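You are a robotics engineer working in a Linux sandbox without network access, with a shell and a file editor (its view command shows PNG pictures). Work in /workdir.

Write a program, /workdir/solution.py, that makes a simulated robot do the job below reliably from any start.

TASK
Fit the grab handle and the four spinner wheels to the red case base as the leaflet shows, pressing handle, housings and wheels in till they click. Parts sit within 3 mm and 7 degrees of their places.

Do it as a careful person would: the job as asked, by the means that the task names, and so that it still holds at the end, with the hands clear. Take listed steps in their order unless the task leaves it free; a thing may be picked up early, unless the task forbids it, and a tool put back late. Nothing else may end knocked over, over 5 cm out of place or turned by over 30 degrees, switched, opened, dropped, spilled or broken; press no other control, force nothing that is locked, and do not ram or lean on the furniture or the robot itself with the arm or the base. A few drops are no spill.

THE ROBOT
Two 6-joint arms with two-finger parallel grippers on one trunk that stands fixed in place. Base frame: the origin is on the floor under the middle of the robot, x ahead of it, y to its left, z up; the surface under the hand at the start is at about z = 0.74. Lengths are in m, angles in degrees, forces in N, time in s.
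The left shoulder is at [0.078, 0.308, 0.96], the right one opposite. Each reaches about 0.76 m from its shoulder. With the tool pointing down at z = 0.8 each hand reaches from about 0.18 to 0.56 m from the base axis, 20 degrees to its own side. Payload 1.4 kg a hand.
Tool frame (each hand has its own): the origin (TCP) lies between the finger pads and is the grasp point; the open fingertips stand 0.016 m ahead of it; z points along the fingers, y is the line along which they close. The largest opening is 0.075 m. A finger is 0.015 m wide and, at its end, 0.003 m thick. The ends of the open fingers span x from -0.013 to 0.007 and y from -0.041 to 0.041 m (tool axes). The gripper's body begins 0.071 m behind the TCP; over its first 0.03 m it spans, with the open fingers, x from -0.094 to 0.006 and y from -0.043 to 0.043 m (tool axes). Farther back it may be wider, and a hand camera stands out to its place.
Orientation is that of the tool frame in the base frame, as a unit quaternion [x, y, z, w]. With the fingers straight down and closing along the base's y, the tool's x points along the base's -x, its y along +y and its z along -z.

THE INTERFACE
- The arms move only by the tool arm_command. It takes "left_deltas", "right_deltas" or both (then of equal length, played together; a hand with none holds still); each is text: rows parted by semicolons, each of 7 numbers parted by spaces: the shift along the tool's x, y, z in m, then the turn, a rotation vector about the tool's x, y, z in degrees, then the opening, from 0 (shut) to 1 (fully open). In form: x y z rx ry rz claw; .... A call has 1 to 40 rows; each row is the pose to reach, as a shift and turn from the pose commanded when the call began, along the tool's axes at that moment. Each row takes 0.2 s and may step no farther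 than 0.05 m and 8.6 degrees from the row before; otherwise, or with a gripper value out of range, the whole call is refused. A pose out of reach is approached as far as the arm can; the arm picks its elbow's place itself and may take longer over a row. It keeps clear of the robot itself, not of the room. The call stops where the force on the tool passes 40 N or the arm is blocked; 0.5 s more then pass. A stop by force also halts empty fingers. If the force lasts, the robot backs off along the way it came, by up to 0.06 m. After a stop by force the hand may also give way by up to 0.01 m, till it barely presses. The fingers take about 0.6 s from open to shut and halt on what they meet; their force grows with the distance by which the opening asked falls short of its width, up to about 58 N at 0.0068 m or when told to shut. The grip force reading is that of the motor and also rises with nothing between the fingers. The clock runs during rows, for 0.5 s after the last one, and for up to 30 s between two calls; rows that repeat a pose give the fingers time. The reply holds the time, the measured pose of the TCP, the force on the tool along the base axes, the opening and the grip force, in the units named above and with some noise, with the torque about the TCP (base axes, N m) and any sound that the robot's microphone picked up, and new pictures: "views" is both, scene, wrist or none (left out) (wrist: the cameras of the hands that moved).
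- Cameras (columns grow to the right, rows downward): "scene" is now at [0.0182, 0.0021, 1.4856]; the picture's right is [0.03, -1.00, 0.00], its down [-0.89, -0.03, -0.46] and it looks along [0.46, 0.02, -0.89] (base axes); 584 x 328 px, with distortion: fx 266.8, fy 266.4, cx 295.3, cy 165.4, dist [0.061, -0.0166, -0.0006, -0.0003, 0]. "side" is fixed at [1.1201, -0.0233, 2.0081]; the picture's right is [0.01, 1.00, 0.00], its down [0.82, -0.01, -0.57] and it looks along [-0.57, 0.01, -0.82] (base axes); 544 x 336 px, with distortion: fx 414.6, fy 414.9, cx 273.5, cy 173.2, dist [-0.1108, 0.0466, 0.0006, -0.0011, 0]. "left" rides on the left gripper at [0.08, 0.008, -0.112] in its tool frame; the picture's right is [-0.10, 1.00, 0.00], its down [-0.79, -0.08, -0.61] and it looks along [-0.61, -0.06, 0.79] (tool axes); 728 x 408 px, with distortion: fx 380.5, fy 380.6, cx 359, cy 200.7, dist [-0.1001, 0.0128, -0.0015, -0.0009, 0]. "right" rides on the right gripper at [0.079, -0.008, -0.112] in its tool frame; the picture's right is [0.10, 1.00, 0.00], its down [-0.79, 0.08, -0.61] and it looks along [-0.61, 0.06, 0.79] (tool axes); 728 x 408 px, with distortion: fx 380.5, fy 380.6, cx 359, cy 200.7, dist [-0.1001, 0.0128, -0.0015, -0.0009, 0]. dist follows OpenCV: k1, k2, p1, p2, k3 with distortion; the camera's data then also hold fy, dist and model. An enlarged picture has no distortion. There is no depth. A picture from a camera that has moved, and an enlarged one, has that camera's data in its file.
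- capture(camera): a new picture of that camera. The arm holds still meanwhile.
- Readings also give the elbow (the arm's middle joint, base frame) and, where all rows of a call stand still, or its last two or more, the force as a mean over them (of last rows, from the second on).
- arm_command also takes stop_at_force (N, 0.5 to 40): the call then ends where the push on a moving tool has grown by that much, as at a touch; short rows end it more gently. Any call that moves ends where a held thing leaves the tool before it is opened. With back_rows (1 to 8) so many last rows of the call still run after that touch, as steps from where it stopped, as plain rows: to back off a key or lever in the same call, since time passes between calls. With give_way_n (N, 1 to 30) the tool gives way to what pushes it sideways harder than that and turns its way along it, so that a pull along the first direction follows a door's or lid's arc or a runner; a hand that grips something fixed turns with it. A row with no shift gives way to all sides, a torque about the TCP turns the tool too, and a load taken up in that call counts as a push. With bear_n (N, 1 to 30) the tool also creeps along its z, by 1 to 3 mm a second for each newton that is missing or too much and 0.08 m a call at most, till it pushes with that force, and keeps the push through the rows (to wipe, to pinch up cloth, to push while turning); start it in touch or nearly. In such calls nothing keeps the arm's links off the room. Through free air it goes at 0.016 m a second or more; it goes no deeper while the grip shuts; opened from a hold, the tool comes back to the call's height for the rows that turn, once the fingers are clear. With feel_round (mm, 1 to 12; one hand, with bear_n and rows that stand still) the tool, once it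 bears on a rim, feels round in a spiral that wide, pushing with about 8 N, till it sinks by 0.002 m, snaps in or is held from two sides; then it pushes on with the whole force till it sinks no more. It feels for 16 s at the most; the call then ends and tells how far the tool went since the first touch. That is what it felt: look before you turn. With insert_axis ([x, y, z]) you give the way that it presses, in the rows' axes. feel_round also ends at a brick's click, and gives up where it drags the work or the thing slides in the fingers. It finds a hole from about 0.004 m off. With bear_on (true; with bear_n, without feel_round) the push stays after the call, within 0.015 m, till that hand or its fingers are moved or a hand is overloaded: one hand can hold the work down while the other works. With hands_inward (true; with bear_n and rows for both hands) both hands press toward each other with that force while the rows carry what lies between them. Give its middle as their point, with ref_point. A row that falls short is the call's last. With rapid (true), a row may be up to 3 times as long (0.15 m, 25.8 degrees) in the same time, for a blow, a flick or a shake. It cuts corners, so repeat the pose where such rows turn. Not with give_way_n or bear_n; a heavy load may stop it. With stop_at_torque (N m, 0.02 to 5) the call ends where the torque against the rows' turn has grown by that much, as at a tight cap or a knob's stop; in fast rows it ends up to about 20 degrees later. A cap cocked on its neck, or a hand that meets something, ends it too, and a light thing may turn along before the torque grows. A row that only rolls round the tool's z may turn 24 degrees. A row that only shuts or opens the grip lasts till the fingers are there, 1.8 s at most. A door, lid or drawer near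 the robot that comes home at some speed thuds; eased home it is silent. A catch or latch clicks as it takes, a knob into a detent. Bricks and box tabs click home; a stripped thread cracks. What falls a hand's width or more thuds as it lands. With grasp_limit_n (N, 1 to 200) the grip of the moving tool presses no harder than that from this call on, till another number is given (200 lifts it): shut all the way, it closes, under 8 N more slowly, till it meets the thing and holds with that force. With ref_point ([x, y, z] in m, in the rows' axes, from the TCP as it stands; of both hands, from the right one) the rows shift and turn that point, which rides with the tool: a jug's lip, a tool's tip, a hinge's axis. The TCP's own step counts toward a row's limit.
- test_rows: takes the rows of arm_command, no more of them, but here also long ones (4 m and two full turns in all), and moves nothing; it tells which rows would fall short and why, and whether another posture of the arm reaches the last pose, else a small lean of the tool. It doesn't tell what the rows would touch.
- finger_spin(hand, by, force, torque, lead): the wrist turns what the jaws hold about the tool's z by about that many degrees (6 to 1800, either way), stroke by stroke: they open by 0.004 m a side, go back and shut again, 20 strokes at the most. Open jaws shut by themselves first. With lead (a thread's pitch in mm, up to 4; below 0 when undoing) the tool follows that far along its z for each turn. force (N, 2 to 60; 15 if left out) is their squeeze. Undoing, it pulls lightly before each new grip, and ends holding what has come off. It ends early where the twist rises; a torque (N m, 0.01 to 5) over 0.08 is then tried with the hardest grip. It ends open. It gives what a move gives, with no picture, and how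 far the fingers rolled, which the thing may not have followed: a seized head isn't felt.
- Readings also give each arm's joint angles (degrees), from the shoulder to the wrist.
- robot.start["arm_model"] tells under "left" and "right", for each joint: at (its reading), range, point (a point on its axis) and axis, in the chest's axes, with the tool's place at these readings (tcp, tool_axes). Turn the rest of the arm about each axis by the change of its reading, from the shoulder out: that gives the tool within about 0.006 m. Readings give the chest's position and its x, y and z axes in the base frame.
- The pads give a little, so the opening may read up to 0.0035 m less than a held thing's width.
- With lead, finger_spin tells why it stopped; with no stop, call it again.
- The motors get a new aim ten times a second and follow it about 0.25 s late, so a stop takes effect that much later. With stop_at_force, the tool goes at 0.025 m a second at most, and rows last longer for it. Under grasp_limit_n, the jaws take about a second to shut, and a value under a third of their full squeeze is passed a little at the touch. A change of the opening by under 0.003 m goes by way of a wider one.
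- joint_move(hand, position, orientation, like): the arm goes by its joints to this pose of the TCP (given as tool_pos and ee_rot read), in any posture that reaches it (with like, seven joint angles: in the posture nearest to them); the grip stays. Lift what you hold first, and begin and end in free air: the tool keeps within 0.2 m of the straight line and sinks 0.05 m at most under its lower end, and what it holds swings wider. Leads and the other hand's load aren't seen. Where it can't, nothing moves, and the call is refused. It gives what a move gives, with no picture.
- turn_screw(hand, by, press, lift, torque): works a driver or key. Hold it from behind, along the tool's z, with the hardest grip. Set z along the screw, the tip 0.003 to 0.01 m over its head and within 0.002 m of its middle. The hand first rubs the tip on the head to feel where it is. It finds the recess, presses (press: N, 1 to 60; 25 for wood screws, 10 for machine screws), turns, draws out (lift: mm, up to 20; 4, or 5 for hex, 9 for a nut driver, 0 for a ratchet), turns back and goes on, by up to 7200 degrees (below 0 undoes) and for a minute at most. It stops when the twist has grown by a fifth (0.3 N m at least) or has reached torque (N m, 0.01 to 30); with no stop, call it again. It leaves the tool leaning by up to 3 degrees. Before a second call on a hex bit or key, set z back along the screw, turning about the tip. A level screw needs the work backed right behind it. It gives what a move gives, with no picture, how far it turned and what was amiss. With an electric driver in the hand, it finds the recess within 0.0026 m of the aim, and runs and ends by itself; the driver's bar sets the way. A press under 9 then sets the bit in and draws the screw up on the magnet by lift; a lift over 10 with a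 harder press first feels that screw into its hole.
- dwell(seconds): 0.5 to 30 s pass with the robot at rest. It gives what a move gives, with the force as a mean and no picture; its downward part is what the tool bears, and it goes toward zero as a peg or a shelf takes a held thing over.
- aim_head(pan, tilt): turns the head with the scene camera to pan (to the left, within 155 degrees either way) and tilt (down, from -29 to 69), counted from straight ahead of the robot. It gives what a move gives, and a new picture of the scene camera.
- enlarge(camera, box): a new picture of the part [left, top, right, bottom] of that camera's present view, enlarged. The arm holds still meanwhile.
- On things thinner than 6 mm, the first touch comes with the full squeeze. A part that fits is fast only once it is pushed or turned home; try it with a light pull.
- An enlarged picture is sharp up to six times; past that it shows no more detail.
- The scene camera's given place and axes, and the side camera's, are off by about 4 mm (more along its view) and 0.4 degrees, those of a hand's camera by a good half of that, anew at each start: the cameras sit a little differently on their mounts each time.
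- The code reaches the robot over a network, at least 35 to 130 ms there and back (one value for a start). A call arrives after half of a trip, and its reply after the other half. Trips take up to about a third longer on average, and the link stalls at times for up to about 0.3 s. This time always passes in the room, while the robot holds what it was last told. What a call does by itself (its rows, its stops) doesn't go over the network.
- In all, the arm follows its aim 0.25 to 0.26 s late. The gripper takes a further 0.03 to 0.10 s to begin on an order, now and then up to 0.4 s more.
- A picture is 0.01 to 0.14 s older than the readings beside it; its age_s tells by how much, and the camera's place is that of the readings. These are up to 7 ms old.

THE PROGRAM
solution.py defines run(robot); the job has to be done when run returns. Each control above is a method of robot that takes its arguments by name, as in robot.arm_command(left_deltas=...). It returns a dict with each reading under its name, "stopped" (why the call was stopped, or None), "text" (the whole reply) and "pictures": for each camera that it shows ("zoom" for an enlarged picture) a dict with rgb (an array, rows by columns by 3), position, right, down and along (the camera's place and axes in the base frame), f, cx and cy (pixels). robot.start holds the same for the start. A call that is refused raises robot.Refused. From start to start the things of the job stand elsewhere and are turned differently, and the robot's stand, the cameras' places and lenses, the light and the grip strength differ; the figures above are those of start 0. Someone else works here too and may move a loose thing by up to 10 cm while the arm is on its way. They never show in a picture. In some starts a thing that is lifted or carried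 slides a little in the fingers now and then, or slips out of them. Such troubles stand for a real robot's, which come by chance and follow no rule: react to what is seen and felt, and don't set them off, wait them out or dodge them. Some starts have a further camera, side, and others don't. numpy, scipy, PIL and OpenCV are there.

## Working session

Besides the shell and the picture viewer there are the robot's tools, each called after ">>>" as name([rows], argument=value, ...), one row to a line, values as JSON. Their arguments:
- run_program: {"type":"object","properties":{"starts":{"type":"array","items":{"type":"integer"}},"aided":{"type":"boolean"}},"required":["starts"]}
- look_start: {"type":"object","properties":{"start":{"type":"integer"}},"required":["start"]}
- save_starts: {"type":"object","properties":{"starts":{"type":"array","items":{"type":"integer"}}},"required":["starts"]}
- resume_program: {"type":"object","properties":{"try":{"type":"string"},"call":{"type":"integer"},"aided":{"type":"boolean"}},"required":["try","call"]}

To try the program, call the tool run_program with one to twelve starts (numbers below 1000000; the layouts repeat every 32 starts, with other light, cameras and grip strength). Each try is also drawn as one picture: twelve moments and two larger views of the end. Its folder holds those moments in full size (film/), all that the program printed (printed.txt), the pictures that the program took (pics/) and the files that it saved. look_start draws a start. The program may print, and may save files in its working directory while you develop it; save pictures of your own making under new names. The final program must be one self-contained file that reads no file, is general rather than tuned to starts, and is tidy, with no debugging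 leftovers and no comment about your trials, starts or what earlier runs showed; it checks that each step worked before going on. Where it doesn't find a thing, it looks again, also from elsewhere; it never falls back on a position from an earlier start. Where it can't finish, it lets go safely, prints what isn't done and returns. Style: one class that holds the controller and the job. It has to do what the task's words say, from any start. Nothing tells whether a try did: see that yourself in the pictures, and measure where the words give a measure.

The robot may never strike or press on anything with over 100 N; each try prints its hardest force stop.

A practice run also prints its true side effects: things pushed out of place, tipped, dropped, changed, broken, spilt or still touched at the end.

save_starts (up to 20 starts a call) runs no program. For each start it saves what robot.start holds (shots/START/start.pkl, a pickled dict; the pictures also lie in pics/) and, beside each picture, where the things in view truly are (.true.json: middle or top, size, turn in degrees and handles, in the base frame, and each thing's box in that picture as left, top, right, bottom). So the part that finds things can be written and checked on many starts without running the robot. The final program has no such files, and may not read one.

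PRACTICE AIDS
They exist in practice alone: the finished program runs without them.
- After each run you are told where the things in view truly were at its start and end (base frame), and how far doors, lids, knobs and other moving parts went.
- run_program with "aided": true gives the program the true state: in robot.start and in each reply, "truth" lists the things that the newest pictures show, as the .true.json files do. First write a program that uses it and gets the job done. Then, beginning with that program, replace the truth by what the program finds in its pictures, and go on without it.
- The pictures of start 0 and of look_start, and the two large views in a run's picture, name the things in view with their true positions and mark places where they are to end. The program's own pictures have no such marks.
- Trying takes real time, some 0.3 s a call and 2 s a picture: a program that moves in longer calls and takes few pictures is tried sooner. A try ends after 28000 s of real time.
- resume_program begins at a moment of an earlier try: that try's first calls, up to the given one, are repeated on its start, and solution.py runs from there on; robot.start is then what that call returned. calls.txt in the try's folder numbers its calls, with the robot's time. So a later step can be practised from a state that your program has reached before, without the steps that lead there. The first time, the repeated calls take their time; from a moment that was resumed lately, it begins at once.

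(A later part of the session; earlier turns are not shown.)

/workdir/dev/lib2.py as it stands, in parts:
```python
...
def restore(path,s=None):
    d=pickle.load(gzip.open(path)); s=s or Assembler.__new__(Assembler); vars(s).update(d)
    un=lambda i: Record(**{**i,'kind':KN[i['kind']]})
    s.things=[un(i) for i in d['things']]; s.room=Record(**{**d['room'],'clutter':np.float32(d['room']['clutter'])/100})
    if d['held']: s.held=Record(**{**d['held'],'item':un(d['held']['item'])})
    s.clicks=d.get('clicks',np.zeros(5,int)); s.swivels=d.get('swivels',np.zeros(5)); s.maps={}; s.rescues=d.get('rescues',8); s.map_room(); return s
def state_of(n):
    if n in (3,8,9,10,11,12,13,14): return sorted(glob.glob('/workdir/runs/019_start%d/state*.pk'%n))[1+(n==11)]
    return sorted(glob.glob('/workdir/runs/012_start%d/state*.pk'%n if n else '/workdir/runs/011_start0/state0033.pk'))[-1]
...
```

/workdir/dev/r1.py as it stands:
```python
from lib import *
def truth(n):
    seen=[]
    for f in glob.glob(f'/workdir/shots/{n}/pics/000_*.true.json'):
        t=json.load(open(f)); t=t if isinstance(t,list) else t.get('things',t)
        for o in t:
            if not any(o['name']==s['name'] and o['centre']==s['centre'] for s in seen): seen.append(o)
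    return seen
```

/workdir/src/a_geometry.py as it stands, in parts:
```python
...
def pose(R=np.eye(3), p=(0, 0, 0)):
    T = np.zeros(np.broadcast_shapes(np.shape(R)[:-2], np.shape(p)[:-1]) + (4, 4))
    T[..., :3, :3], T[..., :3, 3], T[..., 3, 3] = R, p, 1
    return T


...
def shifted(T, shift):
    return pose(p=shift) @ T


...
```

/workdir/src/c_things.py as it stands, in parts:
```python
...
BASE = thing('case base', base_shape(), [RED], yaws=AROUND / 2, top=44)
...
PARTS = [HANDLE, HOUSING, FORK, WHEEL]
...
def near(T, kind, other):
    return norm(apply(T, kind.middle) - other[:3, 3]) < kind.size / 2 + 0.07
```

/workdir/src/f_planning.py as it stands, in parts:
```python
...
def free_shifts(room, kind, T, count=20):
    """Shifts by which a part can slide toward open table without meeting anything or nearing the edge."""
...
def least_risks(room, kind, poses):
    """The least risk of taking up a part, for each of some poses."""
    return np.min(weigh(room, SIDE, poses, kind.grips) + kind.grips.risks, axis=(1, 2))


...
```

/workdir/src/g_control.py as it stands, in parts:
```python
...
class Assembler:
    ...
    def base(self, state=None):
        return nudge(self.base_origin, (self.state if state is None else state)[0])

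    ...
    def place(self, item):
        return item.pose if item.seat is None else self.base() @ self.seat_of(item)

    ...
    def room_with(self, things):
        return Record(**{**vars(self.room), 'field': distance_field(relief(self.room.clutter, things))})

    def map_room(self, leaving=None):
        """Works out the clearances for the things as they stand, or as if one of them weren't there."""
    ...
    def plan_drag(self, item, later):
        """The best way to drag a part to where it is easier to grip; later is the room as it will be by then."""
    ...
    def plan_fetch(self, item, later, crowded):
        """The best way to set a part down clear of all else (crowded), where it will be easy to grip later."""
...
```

```bash
cd /workdir; sed -n 470,930p src/g_control.py
```

```text
            self.travel(hand, poses[free[0]])
            return self.wrist_view(hand)

    def calibrate(self, hand):
        """Looks at the base from several sides, to learn the arm's errors and which side the label is on."""
        seen = 0
        for yaw, tilt, distance in ((-40, 0, 0.36), (0, 20, 0.3), (-75, 10, 0.3), (-20, 5, 0.3), (-55, 20, 0.33), (10, 0, 0.33)):
            outlooks = [(yaw, tilt + more, distance * share) for more in (0, 10, 20) for share in (1, 0.9)]
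            view = self.look_from(hand, self.base()[:3, 3] + (0, 0.05 * SIDE[hand], 0.05), outlooks)
            if view and not seen:
                self.see_fingers(view)
            if view and self.see_base(view, 20):
                self.label += label_vote(view, self.base())
                seen += 1
            if seen == 3:
                return self.park(hand)
        require(seen > 1, f'the {hand} hand\'s camera can\'t make out the base')

    def face_label(self):
        """Turns the base's axes so that its label faces -y."""
        require(abs(self.label) > 0.1, 'can\'t tell which side of the base has the label')
        if self.label < 0:
            signs = np.r_[-1, -1, 1, -1, -1, 1, np.ones(self.state.size - 6)]
            self.base_origin = self.base_origin @ pose(rz(np.pi))
            self.state, self.cover = self.state * signs.reshape(-1, 6), self.cover * np.outer(signs, signs)
            self.label = -self.label

    def search_at(self, hand, spot, kind):
        """Looks afresh for the loose parts of a kind about a spot on the table, with a hand's camera."""
        view = self.look_from(hand, np.r_[spot, TABLE_Z], product((0, -40, 40), (0, -15, 15, 30), (0.3, 0.36)))
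        if view:
            prepare_search(view, silhouette(view, view.fingers, self.tool(hand)))
            for item in self.things:
                if item.kind is kind and item.seat is None and norm(item.pose[:2, 3] - spot) < 0.03:
                    self.forget(item)
                else:
                    account_for(view, item.kind, self.place(item))
            self.find(view, [kind])

    def look_around(self, kind):
        """Takes a close look at the loose parts of a kind, and seeks missing ones where the head's camera can't see."""
        places = [item.pose[:2, 3] for item in self.things if item.kind is kind and item.seat is None]
        blind = [(x, y * side) for side, x, y in product((1, -1), (0.22, 0.45, 0.68), (0.05, 0.28, 0.5))]
        for k, spot in enumerate(places + blind):
            hand, other = sorted(SIDE, key=lambda hand: -spot[1] * SIDE[hand])
            if k < len(places) or self.missing(kind):
                self.park(other)
                self.search_at(hand, spot, kind)
        for hand in SIDE:
            self.park(hand)

    # ------------------------------------------------------------ planning a move

    def stations(self, item, relay):
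        """Where a part can go: free seats, the far ones first; if need be, places to take a new grip at."""
        kind, base = item.kind, self.base()
        taken = [stack_of(other.seat) for other in self.seated() if other.kind is kind and other is not item]
        seats = [seat for seat in kind.seats if stack_of(seat) not in taken]
        far = max((base @ seat)[0, 3] for seat in seats)
        stations = [Record(pose=base @ swivelled(seat, swivel), seat=seat, swivel=swivel, final=swivel == 0,
                           toll=20 * (far - (base @ seat)[0, 3]) + RELAY_RISK * (swivel != 0))
                    for seat in seats for swivel in (AROUND if kind is FORK else [0])]
        return stations + (table_stations(kind, free_spots(self.room)) if relay else [])

    def ways_in(self, item, hands, skew):
        """The risk of taking up a part, for each hand and grip."""
        grips, T = item.kind.grips, self.place(item)
        poses, widths = askew(T @ grips.poses, grips.widths, skew)
        risks = np.array([stance_risks(self.map_room(leaving=item), hand, poses, grips.widths) for hand in hands])
        if skew and np.isfinite(risks).any():
            risks = np.maximum(risks, [stance_risks(self.map_room(), hand, poses, widths) for hand in hands])
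            risks += 3 + abs(skew) / (12 * DEG) + 2 * grips.risks
        return risks

    def plan_for(self, item, stations, ahead):
        """The best way to take up a part, given the risk to come for each hand and grip."""
        best = NO_PLAN
        for skew in [0, *SKEWS * (item.seat is None)]:
            way_in = self.ways_in(item, SIDE, skew)
            hand, grip = np.unravel_index(np.argmin(way_in + ahead), ahead.shape)
            if way_in[hand, grip] + ahead[hand, grip] < best.risk:
                best = Record(action=self.carry, item=item, hand=list(SIDE)[hand], grip=item.kind.grips.poses[grip], skew=skew,
                              stations=stations, ahead=ahead[hand], way_in=way_in[hand, grip],
                              risk=way_in[hand, grip] + ahead[hand, grip])
            if item.seat is not None or np.isfinite(best.risk) and best.way_in < FAIR_RISK:
                break
        return best

    def plan_in_place(self, item):
        """The best way to grip a seated part so as to press it home, and to swivel it toward where it should point."""
        swivel = self.swivel_of(item) - np.clip(self.swivel_of(item), -MOST_SWIVEL, MOST_SWIVEL)
        goal, grips = self.base() @ swivelled(item.seat, swivel), item.kind.grips
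        plan = self.plan_for(item, [], grips.risks + weigh(self.map_room(leaving=item), SIDE, goal[None], grips)[0])
        return Record(**{**vars(plan), 'action': self.reseat, 'swivel': swivel})

    def plan_move(self, item, relay):
        if item.seat is not None and (item.kind.clicks or abs(self.swivel_of(item)) < MOST_SWIVEL):
            return self.plan_in_place(item)
        room, grips = self.map_room(leaving=item), item.kind.grips
        stations = self.stations(item, relay)
        return self.plan_for(item, stations, grips.risks + plan_ahead(room, grips, stations))

    def plan_drag(self, item, later):
        """The best way to drag a part to where it is easier to grip; later is the room as it will be by then."""
        kind, room, best = item.kind, self.map_room(leaving=item), NO_PLAN
        shifts = free_shifts(room, kind, item.pose)
        if kind is WHEEL or not len(shifts):
            return best
        onward = DRAG_RISK + 10 * norm(shifts, axis=1) + least_risks(later, kind, shifted(item.pose, shifts))
        stances, shut = pose(LEANS, crown_of(kind, item.pose) - LEANS @ FINGERTIPS), np.zeros(len(LEANS))
        for k, hand in product(np.argsort(onward), SIDE):
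            if onward[k] < best.risk:
                way = [stance_risks(room, hand, shifted(stances, share * shifts[k]), shut) for share in np.linspace(0, 1, 6)]
                risks = onward[k] + np.max(way, axis=0)
                if risks.min() < best.risk:
                    best = Record(action=self.drag, item=item, hand=hand, stance=stances[risks.argmin()], shift=shifts[k],
                                  risk=risks.min())
        return best

    def plan(self, kind):
        """The least risky next move for a part of a kind that isn't fitted yet, or None."""
        items = [item for item in self.things if item.kind is kind and not self.fitted(item)]
        best = NO_PLAN
        for relay, item in product((False, True), sorted(items, key=lambda item: item.seat is None)):
            if best.risk > FAIR_RISK * (1 + relay):
                best = min(best, self.plan_move(item, relay), key=lambda plan: plan.risk)
        for item in [best.item] if np.isfinite(best.risk) else items:
            if item.seat is None and best.way_in > 2 * FAIR_RISK:
                room = self.room_with([(other.kind, self.place(other)) for other in self.things if other is not item])
                drag = self.plan_drag(item, room)
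                if drag.risk < min(best.way_in, least_risks(room, kind, item.pose[None])[0]):
                    return drag
        return best if np.isfinite(best.risk) else None

    def plan_fetch(self, item, later, crowded):
        """The best way to set a part down clear of all else (crowded), where it will be easy to grip later."""
        grips, stations = item.kind.grips, table_stations(item.kind, free_spots(crowded))
        if not stations:
            return NO_PLAN
        poses = np.array([station.pose for station in stations])
        for station, risk in zip(stations, least_risks(later, item.kind, poses)):
            station.onward = station.toll - RELAY_RISK + risk
        onward = np.array([station.onward for station in stations])[:, None, None]
        return self.plan_for(item, stations, grips.risks + np.min(weigh(crowded, SIDE, poses, grips) + onward, axis=0))

    def plan_rescue(self):
        """A way to move a part out that the fitted parts would later hem in, or None."""
        for item in self.things:
            if item.kind not in PARTS or item.seat is not None or not near(self.base(), BASE, item.pose):
                continue
            earlier = PARTS[:PARTS.index(item.kind) + 1]
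            seats = [(kind, self.base() @ seat) for kind in earlier for seat in kind.seats]
            later = self.room_with(seats + [(other.kind, self.place(other)) for other in self.things if other.kind not in earlier])
            then = least_risks(later, item.kind, item.pose[None])[0]
            if then > FAIR_RISK:
                fetch = self.plan_fetch(item, later, self.room_with(seats + [(other.kind, self.place(other)) for other in self.things]))
                drag = self.plan_drag(item, later) if fetch.way_in > 2 * FAIR_RISK else NO_PLAN
                if min(drag.risk, fetch.way_in + RELAY_RISK) < then:
                    return drag if drag.risk < fetch.way_in + RELAY_RISK else fetch

    def choose_station(self, stations):
        """The best station for the part as it sits in the hand, with the symmetry that it goes there in."""
        kind, hand = self.held.item.kind, self.held.hand
        grips = Record(poses=kind.symmetries @ inv(self.held.grip), widths=np.full(len(kind.symmetries), self.held.width))
        risks = weigh(self.room, [hand], np.array([station.pose for station in stations]), grips)[:, 0]
        risks += np.array([[station.onward] for station in stations])
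        station, symmetry = np.unravel_index(risks.argmin(), risks.shape)
        return (stations[station], kind.symmetries[symmetry]) if np.isfinite(risks.min()) else None

    # ------------------------------------------------------------ taking a part up

    def inspect(self, hand, item):
        """Looks at a part from above, and gives its pose. It must lie much as it was thought to."""
        view, T = self.wrist_view(hand), self.place(item)
        if item.seat is not None:
            self.find_base(view)
            T = self.place(item)
        for shift in (5 * MM, 12 * MM):
            found = self.see_part(view, item, T, level_spread(T, shift, 4 * MM, 5 * DEG, 6 * DEG))
            if found.support > 0.42:
                break
        if found.support < 0.35 and item.seat is None:
            self.search_at(hand, T[:2, 3], item.kind)
        require(found.support >= 0.35, f'the {item.kind.name} isn\'t where it was')
        return found.pose

    def choose_grip(self, plan, T):
        """The best grip close to the planned one, now that the part has been seen from near, and the opening for it."""
        item, grips = plan.item, plan.item.kind.grips
        turned = norm(twist_to(self.place(item) @ plan.grip, T @ grips.poses)[:, 3:], axis=1)
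        was, now = apply(item.pose, item.kind.points), apply(T, item.kind.points)
        item.pose = shifted(T, (*(was - now).mean(axis=0)[:2], was[:, 2].min() - now[:, 2].min()))
        risks = self.ways_in(item, [plan.hand], plan.skew)[0] + plan.ahead + (turned / (20 * DEG)) ** 2
        risks[turned > 50 * DEG] = np.inf
        best = risks.argmin()
        require(np.isfinite(risks[best]), f'no room to grip the {item.kind.name}')
        stance, width = askew(self.place(item) @ grips.poses[best], grips.widths[best], plan.skew)
        widths = np.minimum(width + np.array([8, 4, 0]) * MM, WIDEST_GRIP)
        tight = stance_risks(self.room, plan.hand, np.tile(stance, (3, 1, 1)), widths)
        height = hand_room(self.room, plan.hand, posture(self.room, plan.hand, stance[None]), widths[:1])[1][0]
        grip = inv(T) @ raised(T @ grips.poses[best], max(1 * MM - height, 0))
        return grip, grips.widths[best], widths[np.argmin(tight + (0, 0.7, 2))] + 2 * LEAST_PLAY

    def grasp(self, plan):
        hand, item = plan.hand, plan.item
        self.stance = askew(self.place(item) @ plan.grip, 0, plan.skew)[0]
        self.opening[hand] = FULL_OPENING
        self.travel(hand, hovering(self.stance))
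        T = self.inspect(hand, item)
        grip, width, self.opening[hand] = self.choose_grip(plan, T)
        back = backed(askew(T @ grip, 0, plan.skew)[0], BACK_OFF)
        self.glide(hand, raised(back, 0.02), back)
        found = self.see_part(self.wrist_view(hand), item, T, spread(2 * MM, 2 * DEG))
        require(found.support > 0.3, f'the {item.kind.name} isn\'t where it was')
        goal = askew(found.pose @ grip, 0, plan.skew)[0]
        self.glide(hand, backed(goal, 0.018), goal, pace=0.007)
        for tries, most in ((0, 5), (2, 3.5)):
            require(self.trim(hand, goal, np.zeros(3), spread(1.5 * MM, 2 * DEG), tries) < most, f'can\'t get at the {item.kind.name}')
        tool = self.tool(hand)
        self.set_opening(hand, 0)
        reading = self.reading[hand + '_width']
        require(reading > 4 * MM if plan.skew else -6 * MM < reading - width < 2.5 * MM, f'missed the {item.kind.name}')
        self.forget(item)
        self.held = Record(item=item, hand=hand, grip=inv(grip) if plan.skew else inv(tool) @ found.pose,
                           width=max(width, reading), support=0.55, origin=tool)

    def carry(self, plan):
        self.grasp(plan)
        hand, tool = plan.hand, self.tool(plan.hand)
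        self.glide(hand, raised(tool, 0.025), pace=0.008)
        self.glide(hand, raised(tool, HOVER))
        self.see_held(self.wrist_view(hand))
        self.deliver(plan.stations)

    def reseat(self, plan):
        self.grasp(plan)
        self.see_work(plan.hand)
        self.settle(plan.item.seat, plan.swivel)

    def drag(self, plan):
        """Bears lightly on a part with the shut fingertips, and draws it over the table."""
        hand, item, self.stance = plan.hand, plan.item, plan.stance
        self.opening[hand] = FULL_OPENING / 2
        self.travel(hand, hovering(plan.stance))
        stance = shifted(plan.stance, crown_of(item.kind, self.inspect(hand, item)) - crown_of(item.kind, item.pose))
        self.set_opening(hand, 0)
        self.glide(hand, backed(stance, BACK_OFF), raised(stance, 4 * MM), pace=0.007)
        miss = self.trim(hand, raised(stance, 4 * MM), FINGERTIPS, spread(1.5 * MM, 4 * DEG), 2)
        require(miss < 3.5, f'can\'t get at the {item.kind.name}')
        slope = jacobian(hand, self.joints(hand), FINGERTIPS)[2]
        stance = raised(stance, -2.5 * MM - 4 * np.sum(slope ** 2 / STIFFNESS))
        self.glide(hand, stance, shifted(stance, plan.shift), pace=0.006)
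        self.ease(hand)
        item.pose, item.quality = shifted(item.pose, plan.shift), 0.0
        self.glide(hand, raised(self.tool(hand), 0.015), pace=0.005)
        self.withdraw(hand)

    # ------------------------------------------------------------ setting it down and fitting it

    def let_go(self, seat):
        hand, item = self.held.hand, self.held.item
        self.ease(hand)
        item.pose, item.quality, item.seat = self.tool(hand) @ self.held.grip, 0.0, seat
        self.things.append(item)
        width, self.held = self.held.width, None
        self.set_opening(hand, width + 2 * LEAST_PLAY + 1 * MM)
        self.withdraw(hand)

    def withdraw(self, hand):
        back = backed(self.tool(hand), BACK_OFF)
        self.glide(hand, back, raised(back, HOVER / 2), pace=0.01)

    def put_down(self, T):
        """Sets the held part on the table, or lets it go just above where the fingers would touch first."""
        hand = self.held.hand
        self.travel(hand, raised(T, 0.04) @ inv(self.held.grip))
        if self.held.support:
            self.see_steady(hand)
        goal = T @ inv(self.held.grip)
        height = hand_room(self.room, hand, posture(self.room, hand, goal[None]), np.array([self.held.width]))[1][0]
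        self.glide(hand, raised(goal, 0.01), pace=0.01)
        require(self.trim(hand, raised(goal, 0.01), np.zeros(3), spread(3 * MM, 3 * DEG), 1) < 3, 'can\'t get down to the table')
        self.glide(hand, raised(goal, -min(height + 1.5 * MM, 3 * MM)), pace=0.003)
        self.let_go(None)

    def off_seat(self, seat):
        """The held part's twist from a seat, in the base's axes."""
        T = inv(self.base()) @ self.tool(self.held.hand) @ self.held.grip
        return np.r_[T[:3, 3] - seat[:3, 3], rotvec(T[:3, :3] @ seat[:3, :3].T)]

    def enter(self, seat, mouth):
        """Lines the held part up over a mouth and dips it in by the shoulder alone, which keeps the other joints from slipping."""
        hand, tip = self.held.hand, self.held.item.kind.tip
        for attempt in range(4):
            point, goal = apply(self.held.grip, tip), self.base() @ raised(seat, mouth) @ inv(self.held.grip)
            arc = jacobian(hand, self.joints(hand), point)[:, 1]
            dip = np.eye(6)[1] / -arc[2]
            start = self.root(hand) @ tool_pose(hand, joints_for(hand, inv(self.root(hand)) @ goal) - 4 * MM * dip)
            slack = spread(0.35 * self.held.item.kind.catch, 1.2 * DEG) + np.outer(arc, arc) * (2 * MM / arc[2]) ** 2
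            if attempt == 0:
                self.glide(hand, start, pace=0.008)
                require(self.off_seat(seat)[2] < mouth + 12 * MM, f'the {self.held.item.kind.name} is held up on its way in')
            elif self.trim(hand, start, point, slack, 0) < 1.7:
                break
            self.trim(hand, start, point, slack, 3)
            self.see_work(hand)
        for _ in range(2):
            over = self.off_seat(seat)[2] - mouth
            if over > -2 * MM:
                self.follow(hand, (self.links(hand) + (over + 3.5 * MM) * dip)[None])

    def push_home(self, seat):
        """Presses the held part down till it, and whatever has come loose under it, has clicked."""
        hand, kind = self.held.hand, self.held.item.kind

        def owed():
            return self.clicks_owed(stack_of(seat)) + kind.clicks > 0
        self.glide(hand, self.base() @ raised(seat, -1 * MM) @ inv(self.held.grip), pace=0.003)
        for force in (5, 10, 16, 23) if owed() else (3, 6, 10):
            height = self.off_seat(seat)[2]
            if height < -4.5 * MM or not owed() and (kind.clicks or height < 0.7 * MM):
                break
            self.press(hand, apply(self.held.grip, kind.tip), force)
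        require(not (kind.clicks and owed()), f'the {kind.name} didn\'t click')
        if not kind.clicks:
            self.see_work(hand)
        require(self.off_seat(seat)[2] < 5 * MM, f'the {kind.name} didn\'t go in')

    def settle(self, seat, swivel):
        """Pushes the held part home, lets it go and measures how it sits."""
        hand, item = self.held.hand, self.held.item
        self.push_home(swivelled(seat, swivel))
        self.let_go(seat)
        self.note_swivel(item, swivel)
        view = self.wrist_view(hand)
        self.loosen_base(1 * MM)
        self.find_base(view)
        T = self.place(item)
        found = self.see_part(view, item, T, level_spread(T, 1 * MM, 2 * MM, 1.5 * DEG, 5 * DEG))
        require(found.support > 0.3, f'can\'t see the {item.kind.name} in its place')
        self.note_swivel(item, swivel + yaw_between(T, found.pose))

    def insert(self, seat, swivel):
        hand, kind, goal = self.held.hand, self.held.item.kind, swivelled(seat, swivel)
        self.travel(hand, self.base() @ raised(goal, kind.mouths[0] + 0.045) @ inv(self.held.grip))
        self.see_work(hand)
        self.glide(hand, self.base() @ raised(goal, kind.mouths[0] + 0.015) @ inv(self.held.grip), pace=0.01)
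        self.see_work(hand)
        for mouth in kind.mouths:
            self.enter(goal, mouth)
        self.settle(seat, swivel)

    def resting_places(self):
        """Stations on the table for the held part, lying as it did when it was taken up."""
        kind, T = self.held.item.kind, self.held.origin @ self.held.grip
        rest = pose(T[:3, :3], (*-(T[:3, :3] @ kind.middle)[:2], -(kind.points @ T[2, :3]).min()))
        return [Record(pose=pose(rz(yaw), spot) @ rest, seat=None, final=False, onward=50)
                for yaw in AROUND for spot in free_spots(self.room)]

    def deliver(self, stations):
        """Takes the held part to the best station; to the table if it can't be made out in the hand."""
        self.map_room()
        choice = self.held.support and self.choose_station(stations) or self.choose_station(self.resting_places())
        require(choice, f'no place to put the {self.held.item.kind.name}')
        station, symmetry = choice
        self.stance = station.pose @ symmetry @ inv(self.held.grip)
        if station.seat is None:
            self.put_down(station.pose @ symmetry)
        else:
            self.insert(station.seat @ symmetry, station.swivel)

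    # ------------------------------------------------------------ the job

    def recover(self):
        """Gets the hands clear after a setback."""
        if self.held and self.reading[self.held.hand + '_width'] < self.held.width / 2:
            self.held = None
        for hand in SIDE:
            if norm(self.joints(hand) - PARKED[hand]) > 12 * DEG:
                self.ease(hand)
                if self.holds(hand):
                    self.glide(hand, raised(self.tool(hand), 0.04), pace=0.008)
                else:
                    self.set_opening(hand, max(self.opening[hand], self.reading[hand + '_width'] + 8 * MM))
                    self.withdraw(hand)
                self.fix_aim(hand)

    def move_one(self, kind):
        """Takes one part a step nearer to its seat."""
        if self.held:
            item = self.held.item
            self.see_held(self.wrist_view(self.held.hand))
            stations = self.stations(item, True)
            plan_ahead(self.room, item.kind.grips, stations)
            return self.deliver([station for station in stations if station.seat is None or item.kind is kind])
        plan = self.rescues and self.plan_rescue()
        self.rescues = self.rescues - 1 if plan else 0
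        plan = plan or self.plan(kind)
        if plan is None:
            self.look_around(kind)
            plan = self.plan(kind)
        require(plan, f'no {kind.name} is in sight and within reach')
        plan.action(plan)

    def prepare(self):
        for hand in SIDE:
            self.fix_aim(hand)
        self.label = label_vote(self.survey(), self.base_origin)
        for hand in SIDE:
            self.calibrate(hand)
        self.face_label()

    def due(self):
        """The kind of part that is to be fitted next, or None."""
        return next((kind for kind in PARTS if self.left_to_fit(kind)), None)

    def run(self):
        setbacks, ready = 0, False
        for _ in range(MOST_MOVES):
            try:
                self.stance = None
                if not ready:
                    self.prepare()
                    ready = True
                self.survey()
                if self.due() is None:
                    break
                self.move_one(self.due())
                setbacks = 0
            except (RuntimeError, self.robot.Refused) as trouble:
                print('Setback:', trouble)
                setbacks += 1
                if self.stance is not None:
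                    self.room.mishaps.append(self.stance)
                with suppress(RuntimeError, self.robot.Refused):
                    self.recover()
                if setbacks == MOST_SETBACKS_IN_A_ROW:
                    break
        self.finish()

    def finish(self):
        for _ in range(3):
            with suppress(RuntimeError, self.robot.Refused):
                if self.held:
                    self.held.support = 0
                    self.room.mishaps += [self.stance] * (self.stance is not None)
                    self.deliver([])
        for hand in SIDE:
            with suppress(RuntimeError, self.robot.Refused):
                self.park(hand)
        undone = [f'{self.left_to_fit(kind)} x {kind.name}' for kind in PARTS if self.left_to_fit(kind)]
        print('Not fitted: ' + ', '.join(undone) if undone else 'All parts are fitted.')


def run(robot):
    Assembler(robot).run()
```

```bash
cd /workdir; cat src/a_geometry.py src/c_things.py; cat dev/p2.py dev/both.sh dev/lib2.py
```

```text
"""Fits the grab handle and the four spinner wheels to the red case base.

The head camera surveys the table, a planner picks hand, grip and, where one grip won't do, a place to set the
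part down between, and the hand's camera guides each grip and each fit. A filter learns the arms' errors on the way.

Poses are 4 x 4 matrices in m; a twist is a shift and a rotation vector in a pose's own axes.
Shapes are drawn up in mm. The base's x runs along its long side, its label faces -y.
"""
from contextlib import suppress
from functools import partial
from itertools import product
from types import SimpleNamespace as Record

import cv2
import numpy as np
from numpy.linalg import inv, norm
from scipy.ndimage import gaussian_filter1d
from scipy.spatial.transform import Rotation

MM, DEG = 0.001, np.pi / 180
TABLE_Z = 0.74
X_AXIS, Y_AXIS, Z_AXIS = np.eye(3)


# ---------------------------------------------------------------- poses

def about(axis, angle):
    c, s, i, j = np.cos(angle), np.sin(angle), (axis + 1) % 3, (axis + 2) % 3
    R = np.zeros(np.shape(angle) + (3, 3))
    R[..., axis, axis], R[..., i, i], R[..., j, j], R[..., j, i], R[..., i, j] = 1, c, c, s, -s
    return R


rx, ry, rz = (partial(about, axis) for axis in range(3))


def turn(vector):
    return cv2.Rodrigues(np.array(vector, float))[0]


def rotvec(R):
    return Rotation.from_matrix(R).as_rotvec()


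def aligning(a, b):
    """The least turn that takes direction a to direction b."""
    return Rotation.align_vectors([b], [a])[0].as_matrix()


def pose(R=np.eye(3), p=(0, 0, 0)):
    T = np.zeros(np.broadcast_shapes(np.shape(R)[:-2], np.shape(p)[:-1]) + (4, 4))
    T[..., :3, :3], T[..., :3, 3], T[..., 3, 3] = R, p, 1
    return T


def apply(T, points):
    return points @ T[..., :3, :3].swapaxes(-1, -2) + (T[:3, 3] if T.ndim == 2 else T[:, None, :3, 3])


def nudge(T, twist):
    return T @ pose(turn(twist[3:]), twist[:3])


def twist_to(A, B):
    D = inv(A) @ B
    return np.concatenate([D[..., :3, 3], rotvec(D[..., :3, :3])], axis=-1)


def shifted(T, shift):
    return pose(p=shift) @ T


def raised(T, height):
    return shifted(T, (0, 0, height))


def backed(T, distance):
    return T @ pose(p=(0, 0, -distance))


def turned_about(T, point, yaw):
    """A pose turned about the upright through a point."""
    return pose(rz(yaw), point) @ pose(p=-point) @ T


def yaw_between(A, B):
    return rotvec(B[:3, :3] @ A[:3, :3].T)[2]


def unit(v):
    return v / np.maximum(norm(v, axis=-1, keepdims=True), 1e-12)


def ramp(x, zero, one):
    return np.clip((x - zero) / (one - zero), 0, 1)


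def spread(shift, angle, frame=np.eye(4)):
    """Covariance of a twist whose parts scatter so much in the axes of a frame."""
    R = frame[:3, :3]
    carry = np.block([[R, np.cross(frame[:3, 3], R.T).T], [np.zeros((3, 3)), R]])
    return carry @ np.diag(np.r_[np.ones(3) * shift, np.ones(3) * angle] ** 2) @ carry.T


def level_spread(T, shift, height, tilt, yaw):
    """Covariance of the twist of a thing at T that scatters so much along and off the table."""
    return spread((shift, shift, height), (tilt, tilt, yaw), pose(T[:3, :3].T))


# ---------------------------------------------------------------- the arms

SIDE = {'left': 1.0, 'right': -1.0}
UPPER_ARM, FOREARM, FOREARM_BEND = 0.264, float(np.hypot(0.245, 0.06)), float(np.arctan2(0.06, 0.245))
JOINT_RANGE = np.radians([[-148, 148], [-88, 118], [14, 175], [-88, 88], [-88, 88], [-118, 118]])
STRETCHED = 26 * DEG
FLANGE = pose([[0, 0, 1], [0, 1, 0], [-1, 0, 0]], (0.1663, 0, -0.044))


def arm_chain(hand, q):
    """The tool's pose, and the places and axes of the six joints."""
    R1 = rz(q[..., 0])
    R2 = R1 @ ry(q[..., 1])
    R3 = R2 @ ry(q[..., 2] - np.pi / 2)
    R4 = R3 @ ry(q[..., 3])
    R6 = R4 @ rz(q[..., 4]) @ rx(q[..., 5])
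    links = np.broadcast_arrays((0.06, 0.3 * SIDE[hand], 0.96), 0.02 * R1[..., 0], UPPER_ARM * R2[..., 2],
                                R3 @ (0.245, 0, 0.06), 0.074 * R4[..., 0], 0)
    places = np.cumsum(links, axis=0)
    axes = np.array([R1[..., 2], R1[..., 1], R1[..., 1], R1[..., 1], R4[..., 2], R6[..., 0]])
    return pose(R6, places[5]) @ FLANGE, places, axes


def tool_pose(hand, q):
    return arm_chain(hand, q)[0]


def jacobian(hand, q, point):
    """Shift of a point of the tool, and the tool's turn, for each joint (robot's axes)."""
    T, places, axes = arm_chain(hand, q)
    return np.c_[np.cross(axes, apply(T, point) - places), axes].T


def joints_for(hand, T):
    """Joint angles that give a tool pose, their ranges aside; where it is too far, the arm stretches toward it."""
    wrist = T @ inv(FLANGE)
    x, y, z = np.moveaxis(wrist[..., :3, 3] - (0.06, 0.3 * SIDE[hand], 0.96), -1, 0)
    swing = np.arctan2(y, x)
    M = rz(-swing) @ wrist[..., :3, :3]
    pitch = np.arctan2(-M[..., 2, 0], M[..., 0, 0])
    out, up = np.hypot(x, y) - 0.02 - 0.074 * np.cos(pitch), z + 0.074 * np.sin(pitch)
    fold = (out ** 2 + up ** 2 - UPPER_ARM ** 2 - FOREARM ** 2) / (2 * UPPER_ARM * FOREARM)
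    bend = np.arccos(np.clip(fold, -1, np.cos(STRETCHED - FOREARM_BEND)))
    shoulder = np.arctan2(out, up) - np.arctan2(FOREARM * np.sin(bend), UPPER_ARM + FOREARM * np.cos(bend))
    elbow = bend + FOREARM_BEND
    return np.stack([swing, shoulder, elbow, pitch - shoulder - elbow + np.pi / 2,
                     np.arcsin(np.clip(M[..., 1, 0], -1, 1)), np.arctan2(-M[..., 1, 2], M[..., 1, 1])], axis=-1)


def joint_room(q):
    """How far the joint nearest to the end of its range is from it; below 0 for angles the arm can't take."""
    return np.minimum(q - JOINT_RANGE[:, 0], JOINT_RANGE[:, 1] - q).min(axis=-1)


def straight_line(A, B, pace):
    twist = twist_to(A, B)
    count = int(max(norm(twist[:3]) / pace, norm(twist[3:]) / (6 * DEG))) + 1
    return np.array([nudge(A, twist * k / count) for k in range(1, count + 1)])


def joint_line(hand, start, end, pace):
    """Joint angles from start to end, in steps that shift the tool by pace at most and turn it by 7 degrees."""
    poses = tool_pose(hand, np.linspace(start, end, 13))
    steps = norm(twist_to(poses[:-1], poses[1:]).reshape(-1, 2, 3), axis=2) / (pace, 7 * DEG)
    return np.linspace(start, end, int(12 * steps.max()) + 2)[1:]


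def paced(hand, start, aims, pace=0.046):
    return np.vstack([joint_line(hand, a, b, pace) for a, b in zip([start, *aims], aims)])
# ---------------------------------------------------------------- the kinds of things

FULL_OPENING = 0.075
LEAST_PLAY = 3 * MM
WIDEST_GRIP = FULL_OPENING - 2 * LEAST_PLAY
PADS = pose(p=(0, 0, 0.009))
AROUND = np.radians(np.arange(0, 360, 15))


def thing(name, shape, colours, downs=((0, 0, -1),), yaws=AROUND, top=0):
    """downs are the ways in which it can rest, the likeliest first; top is the height at which parts can lie on it.

    Its rest poses are centred over the origin.
    """
    corners = np.vstack(shape.hulls)
    middle = (corners.min(axis=0) + corners.max(axis=0)) / 2
    rests = []
    for down in downs:
        R = aligning(down, -Z_AXIS)
        rests.append(pose(rz(yaws)) @ pose(R, (*-(R @ middle)[:2], -(corners @ R[2]).min())))
    return Record(name=name, shape=shape, colours=list(colours), count=1, middle=middle, rests=np.array(rests), top=top * MM,
                  points=surface(shape), extent=np.ptp(corners, axis=0), size=2 * norm(corners - middle, axis=1).max())


def fingers_fit(points, width):
    """Whether the fingers can shut on this width and touch nothing else of a part (points in the tool's axes)."""
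    x, y, z = points.T / MM
    depths, *sections = np.transpose(FINGER)
    back, front, thick = (np.interp(z, depths, section) for section in sections)
    proud = np.abs(y) - width / 2 / MM
    within = (z < depths[-1] + 1.5) & (x > back - 1.5) & (x < front + 1.5) & (proud < thick + LEAST_PLAY / MM)
    return z.min() > -54 and not np.any(within & (proud > 0.8))


def grips_of(kind, holds):
    """Tool poses in a part's axes. Those that its symmetries turn into one another share a sort.

    A hold is: the middle between the touched faces, their normal, their distance, how far ahead of the TCP that
    middle may lie, and the risk of holding there.
    """
    def key(T):
        return tuple(np.rint(T[:3].ravel() * 1e3 + 0.123).astype(int))
    grips, points = {}, kind.points[::2]
    for middle, normal, width, depths, risk in holds:
        frame = pose(aligning(Y_AXIS, normal), np.multiply(middle, MM))
        for angle, flip, depth in product(AROUND, (0, np.pi), depths):
            grip = backed(frame @ pose(ry(angle) @ rz(flip)), depth * MM)
            if key(grip) not in grips and fingers_fit(apply(inv(grip), points), width * MM):
                extra = 0.3 * depths.index(depth)
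                grips.update({key(T): (T, width * MM, risk + extra, len(grips)) for T in kind.symmetries @ grip})
    poses, widths, risks, sorts = map(np.array, zip(*grips.values()))
    return Record(poses=poses, widths=widths, risks=risks, sorts=np.unique(sorts, return_inverse=True)[1])


def part(kind, symmetries, holds, seats, mouths, tip, catch, clicks=True):
    """mouths are the heights over its seat at which it enters something, tip is the point that enters, and catch is
    by how much that may miss for the chamfers to lead it in.
    """
    kind.symmetries, kind.seats = pose(np.array(symmetries)), pose(p=np.multiply(seats, MM))
    kind.mouths, kind.tip, kind.catch, kind.clicks = np.multiply(mouths, MM), np.multiply(tip, MM), catch * MM, clicks
    kind.count, kind.grips = len(seats), grips_of(kind, holds)
    return kind


SOCKETS = np.c_[CORNERS * (112, 57), np.full(4, 53)]
AXLE = np.array([0, 12.9, 32])

BASE = thing('case base', base_shape(), [RED], yaws=AROUND / 2, top=44)
LEAFLET = thing('leaflet', leaflet_shape(), [CREAM, STEEL, DARK, RED, ORANGE], yaws=np.radians(np.arange(-50, 51, 5)))
STANDS = [thing('fork stand', fork_stand_shape(), [CREAM], yaws=AROUND[::2] / 4, top=6),
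          thing('wheel stand', wheel_stand_shape(), [CREAM], yaws=AROUND / 2, top=6)]
HANDLE = part(thing('grab handle', handle_shape(), [DARK], [(0, 0, -1), (0, 1, 0), (0, 0, 1)]),
              rz(AROUND[::12]),
              [((0, 0, 21.5), Y_AXIS, 22, (4, 9), 0), ((22, 0, 21.5), Y_AXIS, 22, (4,), 1.5),
               ((45, 0, 19), Y_AXIS, 22, (4,), 3), ((45, 0, 6), X_AXIS, 17.8, (9,), 4)],
              [(0, 0, 53)], [9], (0, 0, -9), 1.9)
HOUSING = part(thing('swivel housing', housing_shape(), [DARK], [(0, 0, -1), (0, 0, 1), (0, 1, 0)]),
               rz(AROUND[::6]),
               [((0, 0, 4), Y_AXIS, 54, (8, 11), 0), ((12, 0, 4), Y_AXIS, 54, (9,), 2), ((-12, 0, 4), Y_AXIS, 54, (9,), 2)],
               SOCKETS, [9], (0, 0, -9), 1.9)
FORK = part(thing('wheel fork', fork_shape(), [STEEL], [(0, 0.925, -0.379), (0.968, 0, 0.252), (-0.968, 0, 0.252),
                                                        (0.955, 0.291, 0.049), (-0.955, 0.291, 0.049), (0, -0.857, 0.515)]),
            [np.eye(3)],
            [((0, 7, 19), X_AXIS, 13, (7, 10), 0), ((0, 12, 27), X_AXIS, 13, (8,), 1),
             *[((0, 11.6, z), Y_AXIS, 24.6, (10, 12), 1) for z in (32.5, 34.5)],
             *[((0, 0, 2.5), R[0], 29.2, (9, 11.5), 3) for R in rz(AROUND[:12])],
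             *[((0, 0, -12), R[0], 10, (10, 12), 2) for R in rz(AROUND[:12])]],
            SOCKETS + (0, 0, 18.9), [18.5], (0, 0, -18.5), 3, clicks=False)
WHEEL = part(thing('twin wheel', wheel_shape(), [DARK, ORANGE], [(0, 0, -1), (1, 0, 0)]),
             [rx(angle) @ rz(flip) for angle in AROUND for flip in (0, np.pi)],
             [((0, 0, 0), X_AXIS, 38.6, (0, 9), 0), ((13.25, 0, 18), X_AXIS, 12.1, (8,), 5), ((13.25, 0, 0), Y_AXIS, 50, (6,), 3)],
             SOCKETS + (0, 0, 18.9) + AXLE, [30, 9.6], (0, 0, 0), 2.7)
PARTS = [HANDLE, HOUSING, FORK, WHEEL]
SWIVELLING = [FORK, WHEEL]

# The five places on the base where parts are stacked, and what goes on each from the bottom up.
STACK_PLACES = np.vstack([HOUSING.seats, HANDLE.seats])[:, :3, 3]
STACK_KINDS = [[HOUSING, FORK, WHEEL]] * 4 + [[HANDLE]]


def stack_of(T):
    """The stack nearest to a pose in the base's axes."""
    return norm(STACK_PLACES[:, :2] - T[:2, 3], axis=1).argmin()


def swivelled(seat, yaw):
    return turned_about(seat, STACK_PLACES[stack_of(seat)], yaw)


def covers(item, point, margin=0.0):
    """Whether a point lies over a thing that stands upright."""
    return np.all(np.abs(apply(inv(item.pose), point) - item.kind.middle)[:2] < item.kind.extent[:2] / 2 + margin)


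def near(T, kind, other):
    return norm(apply(T, kind.middle) - other[:3, 3]) < kind.size / 2 + 0.07
"""dev: p2.py layouts... plays the planner through the whole job from a dumped survey"""
from lib2 import *
def sim(path,tag):
    s=restore(path); log=[]; t0=time.time(); worst=0
    for kind in PARTS:
        for it in range(18):
            if s.left_to_fit(kind)<=s.missing(kind): break
            p=s.rescues and s.plan_rescue(); s.rescues=s.rescues-1 if p else 0; resc=bool(p); p=p or s.plan(kind)
            if p is None:
                log.append('STUCK %s %s'%(kind.name,[(np.round(o.pose[:2,3],2).tolist(),int(np.arccos(o.pose[2,2])/DEG)) for o in s.things if o.kind is kind and not s.fitted(o)])); worst=99
                break
            if p.action==s.drag: log.append('DRAG%s%s %s %s r%.0f t%.0f'%('R'*resc,p.item.pose[:2,3].round(2),p.hand[0],p.shift[:2].round(2),p.risk,tilt_of(p.stance))); p.item.pose=shifted(p.item.pose,p.shift); continue
            if p.action==s.reseat: s.note_swivel(p.item,p.swivel); log.append('inplace %.0f'%p.risk); continue
            k=p.item.kind; T=s.place(p.item); g,w,o=s.choose_grip(p,T); f=p.way_in
            s.forget(p.item); s.map_room(); s.held=Record(item=p.item,hand=p.hand,grip=inv(g),width=w); st,sym=s.choose_station(p.stations); s.held=None
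            c=stance_risks(s.room,p.hand,(st.pose@sym@g)[None],np.array([w]))[0]; worst=max(worst,f,c)
            if resc or max(f,c)>7:
                log.append('%s%s%s%s w%d%s %.0f/%.0f t%.0f/%.0f%s'%('RESC%s '%T[:2,3].round(2) if resc else '',k.name.split()[1][:2],'F' if k is FORK and T[2,2]<0 else '',p.hand[0],w*1e3,' sk%.0f'%(p.skew/DEG) if p.skew else '',f,c,tilt_of(T@g),tilt_of(st.pose@sym@g),'' if st.final else '>tab' if st.seat is None else '>hou'))
            vars(p.item).update(pose=st.pose,seat=st.seat); s.things.append(p.item)
            if st.seat is not None: s.note_swivel(p.item,st.swivel); s.clicks[stack_of(st.seat)]+=k.clicks
    print(tag,'worst %.1f'%worst,'%.0fs'%(time.time()-t0),'; '.join(log),flush=True); return s
if __name__=='__main__':
    for n in map(int,sys.argv[1:]): sim(state_of(n),n)
#!/bin/bash
export OMP_NUM_THREADS=1 OPENBLAS_NUM_THREADS=1; cd /workdir
python3 $1 $2 > /tmp/a.txt 2>&1 & python3 $1 $3 > /tmp/b.txt 2>&1; wait; cat /tmp/a.txt /tmp/b.txt
"""dev: offline Assembler from a dumped state"""
import sys; sys.path.insert(0,'/workdir/dev')
from r1 import *
import gzip
KN={k.name:k for k in PARTS+STANDS+[BASE,LEAFLET]}
def restore(path,s=None):
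    d=pickle.load(gzip.open(path)); s=s or Assembler.__new__(Assembler); vars(s).update(d)
    un=lambda i: Record(**{**i,'kind':KN[i['kind']]})
    s.things=[un(i) for i in d['things']]; s.room=Record(**{**d['room'],'clutter':np.float32(d['room']['clutter'])/100})
    if d['held']: s.held=Record(**{**d['held'],'item':un(d['held']['item'])})
    s.clicks=d.get('clicks',np.zeros(5,int)); s.swivels=d.get('swivels',np.zeros(5)); s.maps={}; s.rescues=d.get('rescues',8); s.map_room(); return s
def state_of(n):
    if n in (3,8,9,10,11,12,13,14): return sorted(glob.glob('/workdir/runs/019_start%d/state*.pk'%n))[1+(n==11)]
    return sorted(glob.glob('/workdir/runs/012_start%d/state*.pk'%n if n else '/workdir/runs/011_start0/state0033.pk'))[-1]
def picture(run,name):
    j=json.load(open(f'{run}/pics/{name}.json')); j['rgb']=cv2.cvtColor(cv2.imread(f'{run}/pics/{name}.png'),cv2.COLOR_BGR2RGB); return j
def tilt_of(T): return np.arccos(np.clip(-T[2,2],-1,1))/DEG
def wrist_pics(run):
    """look number -> picture name"""
    import re
    names=[f[:-5] for f in sorted(glob.glob(run+'/pics/*_zoom.json'),key=lambda f:int(f.split('/')[-1].split('_')[0])) if json.load(open(f))['position'][2]<1.4]
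    looks=[int(m) for m in re.findall(r' look w(\d+)',open(run+'/log.txt').read())]
    return dict(zip(looks,[n.split('/')[-1] for n in names]))
def head_views(run):
    """(state path, function that makes the view) for each survey"""
    names=[f[:-5].split('/')[-1] for f in sorted(glob.glob(run+'/pics/*_zoom.json'),key=lambda f:int(f.split('/')[-1].split('_')[0])) if json.load(open(f))['position'][2]>1.4]
    out=[]
    for k,p in enumerate(sorted(glob.glob(run+'/state*.pk'))):
        six=names[6*k:6*k+6]
        def make(six=six):
            v=make_view(joined([picture(run,n) for n in six],HEAD_FIELD)); prepare_search(v,np.any([arm_mask(v,h,PARKED[h]) for h in SIDE],axis=0)); return v
        out.append((p,make))
    return out
```

```bash
cd /workdir; cat > dev/p4.py <<'EOF'
from lib2 import *
s=restore(state_of(11))
print('base',s.base()[:3,3].round(3),np.degrees(np.arctan2(s.base()[1,0],s.base()[0,0])))
for it in s.things: print(it.kind.name,it.pose[:3,3].round(3),round(np.degrees(np.arctan2(it.pose[1,0],it.pose[0,0]))),it.pose[2,2].round(2),it.seat is not None)
for item in s.things:
    if item.kind not in PARTS or item.seat is not None or not near(s.base(), BASE, item.pose): continue
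    earlier = PARTS[:PARTS.index(item.kind) + 1]
    seats = [(kind, s.base() @ seat) for kind in earlier for seat in kind.seats]
    later = s.room_with(seats + [(o.kind, s.place(o)) for o in s.things if o.kind not in earlier])
    then = least_risks(later, item.kind, item.pose[None])[0]
    print(item.kind.name,item.pose[:2,3].round(3),'then',then)
    if then>6:
        fetch = s.plan_fetch(item, later, s.room_with(seats + [(o.kind, s.place(o)) for o in s.things]))
        print('fetch',fetch.way_in,fetch.risk,getattr(fetch,'hand',0),getattr(fetch,'skew',0))
        room=s.map_room(leaving=item)
        sh=free_shifts(room,item.kind,item.pose); print(sh.round(2))
        if len(sh): print(least_risks(later,item.kind,shifted(item.pose,sh)).round(1))
        d=s.plan_drag(item,later); print('drag',d.risk,getattr(d,'shift',0),getattr(d,'hand',0))
EOF
OMP_NUM_THREADS=1 python3 dev/p4.py; ls runs/019_start11 | head -30
```

```text
base [0.35 0.14 0.74] -89.91655008509818
case base [0.35 0.14 0.74] 90 1.0 False
leaflet [0.57 0.23 0.74] -5 1.0 False
fork stand [0.45 0.41 0.74] 90 1.0 False
wheel stand [ 0.42 -0.14  0.74] 90 1.0 False
swivel housing [0.33 0.4  0.75] 0 1.0 False
swivel housing [0.23 0.47 0.75] 13 1.0 False
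swivel housing [0.21 0.35 0.75] 103 1.0 False
swivel housing [0.21 0.09 0.75] 137 1.0 False
grab handle [ 0.29 -0.1   0.75] -91 1.0 False
twin wheel [ 0.22 -0.1   0.77] -19 1.0 False
twin wheel [ 0.49 -0.03  0.77] 136 1.0 False
twin wheel [ 0.64 -0.07  0.77] 17 1.0 False
twin wheel [ 0.38 -0.15  0.77] -90 1.0 False
wheel fork [0.21 0.25 0.75] -145 0.36 False
wheel fork [0.52 0.29 0.75] -69 0.41 False
wheel fork [0.51 0.18 0.76] -159 0.35 False
wheel fork [0.34 0.53 0.76] 118 -0.25 False
swivel housing [0.21 0.09] then inf
fetch 18.038179096787623 18.449290207898734 right 0
[[ 0.01 -0.03  0.  ]
 [ 0.01  0.03  0.  ]
 [ 0.02 -0.03  0.  ]
 [ 0.02  0.03  0.  ]
 [-0.   -0.07  0.  ]
 [-0.   -0.11  0.  ]
 [-0.   -0.03  0.  ]
 [ 0.02 -0.07  0.  ]
 [ 0.03 -0.11  0.  ]
 [ 0.    0.03  0.  ]
 [ 0.    0.07  0.  ]
 [ 0.02  0.07  0.  ]
 [ 0.02 -0.02  0.  ]
 [ 0.02  0.02  0.  ]]
[ inf  inf  inf  inf  inf 19.   inf  inf  inf  inf 17.5  inf  inf  inf]
drag 23.33637980880003 [0.   0.07 0.  ] left
twin wheel [ 0.49 -0.03] then 0.9547714300089902
wheel fork [0.21 0.25] then 11.195543570094285
fetch 8.360674271985294 13.400772783992235 left 0
[[-0.01 -0.03  0.  ]
 [-0.   -0.07  0.  ]
 [-0.01  0.03  0.  ]
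 [-0.   -0.03  0.  ]
 [ 0.    0.03  0.  ]
 [-0.02 -0.03  0.  ]
 [-0.01  0.03  0.  ]
 [ 0.01 -0.03  0.  ]
 [ 0.01  0.03  0.  ]
 [ 0.02  0.07  0.  ]
 [ 0.02 -0.03  0.  ]
 [ 0.02 -0.07  0.  ]
 [ 0.02  0.03  0.  ]]
[ 6.6  9.8  7.6  9.8 12.5  6.3  6.3 14.4 24.3  5.9  inf 26.4 13.9]
drag 11.731996006440234 [0.02 0.07 0.  ] left
wheel fork [0.52 0.29] then 3.3732379669718138
wheel fork [0.51 0.18] then 0.10190226607686936
calls.txt
film
film.png
log.txt
pics
printed.txt
s001.jpg
s010.jpg
s017.jpg
s020.jpg
s023.jpg
s026.jpg
s029.jpg
s032.jpg
s035.jpg
s038.jpg
s041.jpg
s049.jpg
s057.jpg
s067.jpg
s076.jpg
s079.jpg
s082.jpg
s085.jpg
s088.jpg
s091.jpg
s094.jpg
s097.jpg
s100.jpg
s103.jpg
```

>>> look_start(start=11)

```text
clock: 0.0
left_tool_pos: [0.3449, 0.3578, 0.9721]
left_ee_rot: [0.005, 1.0, 0.005, 0.001]
left_contact_force: [0.0, -0.8, 0.2]
left_ft_torque: [0.02, 0.05, 0.01]
left_width: 0.0746
left_grasp_force: 0.1
left_joint angles: [-9.6, 13.3, 0.0, 91.4, 75.0, 90.6, -10.2]
left_elbow: [0.1394, 0.3141, 1.2131]
right_tool_pos: [0.2797, 0.0242, 0.9711]
right_ee_rot: [-0.002, 1.0, 0.025, 0.014]
right_contact_force: [0.5, -0.1, 0.1]
right_ft_torque: [0.01, 0.01, -0.01]
right_width: 0.0748
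right_grasp_force: 0.1
right_joint angles: [50.6, 30.3, 0.0, 67.9, 78.5, 89.4, 50.4]
right_elbow: [0.1568, -0.1817, 1.1872]
chest position: [0.0001, 0.0001, 0.9599]
chest axes: [[1.0, -0.0002, 0.0], [0.0002, 1.0, 0.0], [0.0, 0.0, 1.0]]
head pan, tilt: [6.0, 58.1]
pictures: runs/021_start11/pics/000_scene.png, runs/021_start11/pics/000_right.png, runs/021_start11/pics/000_left.png, runs/021_start11/pics/000_side.png
```

View /workdir/runs/021_start11/pics/000_side.png

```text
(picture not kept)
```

View /workdir/runs/019_start11/s010.jpg

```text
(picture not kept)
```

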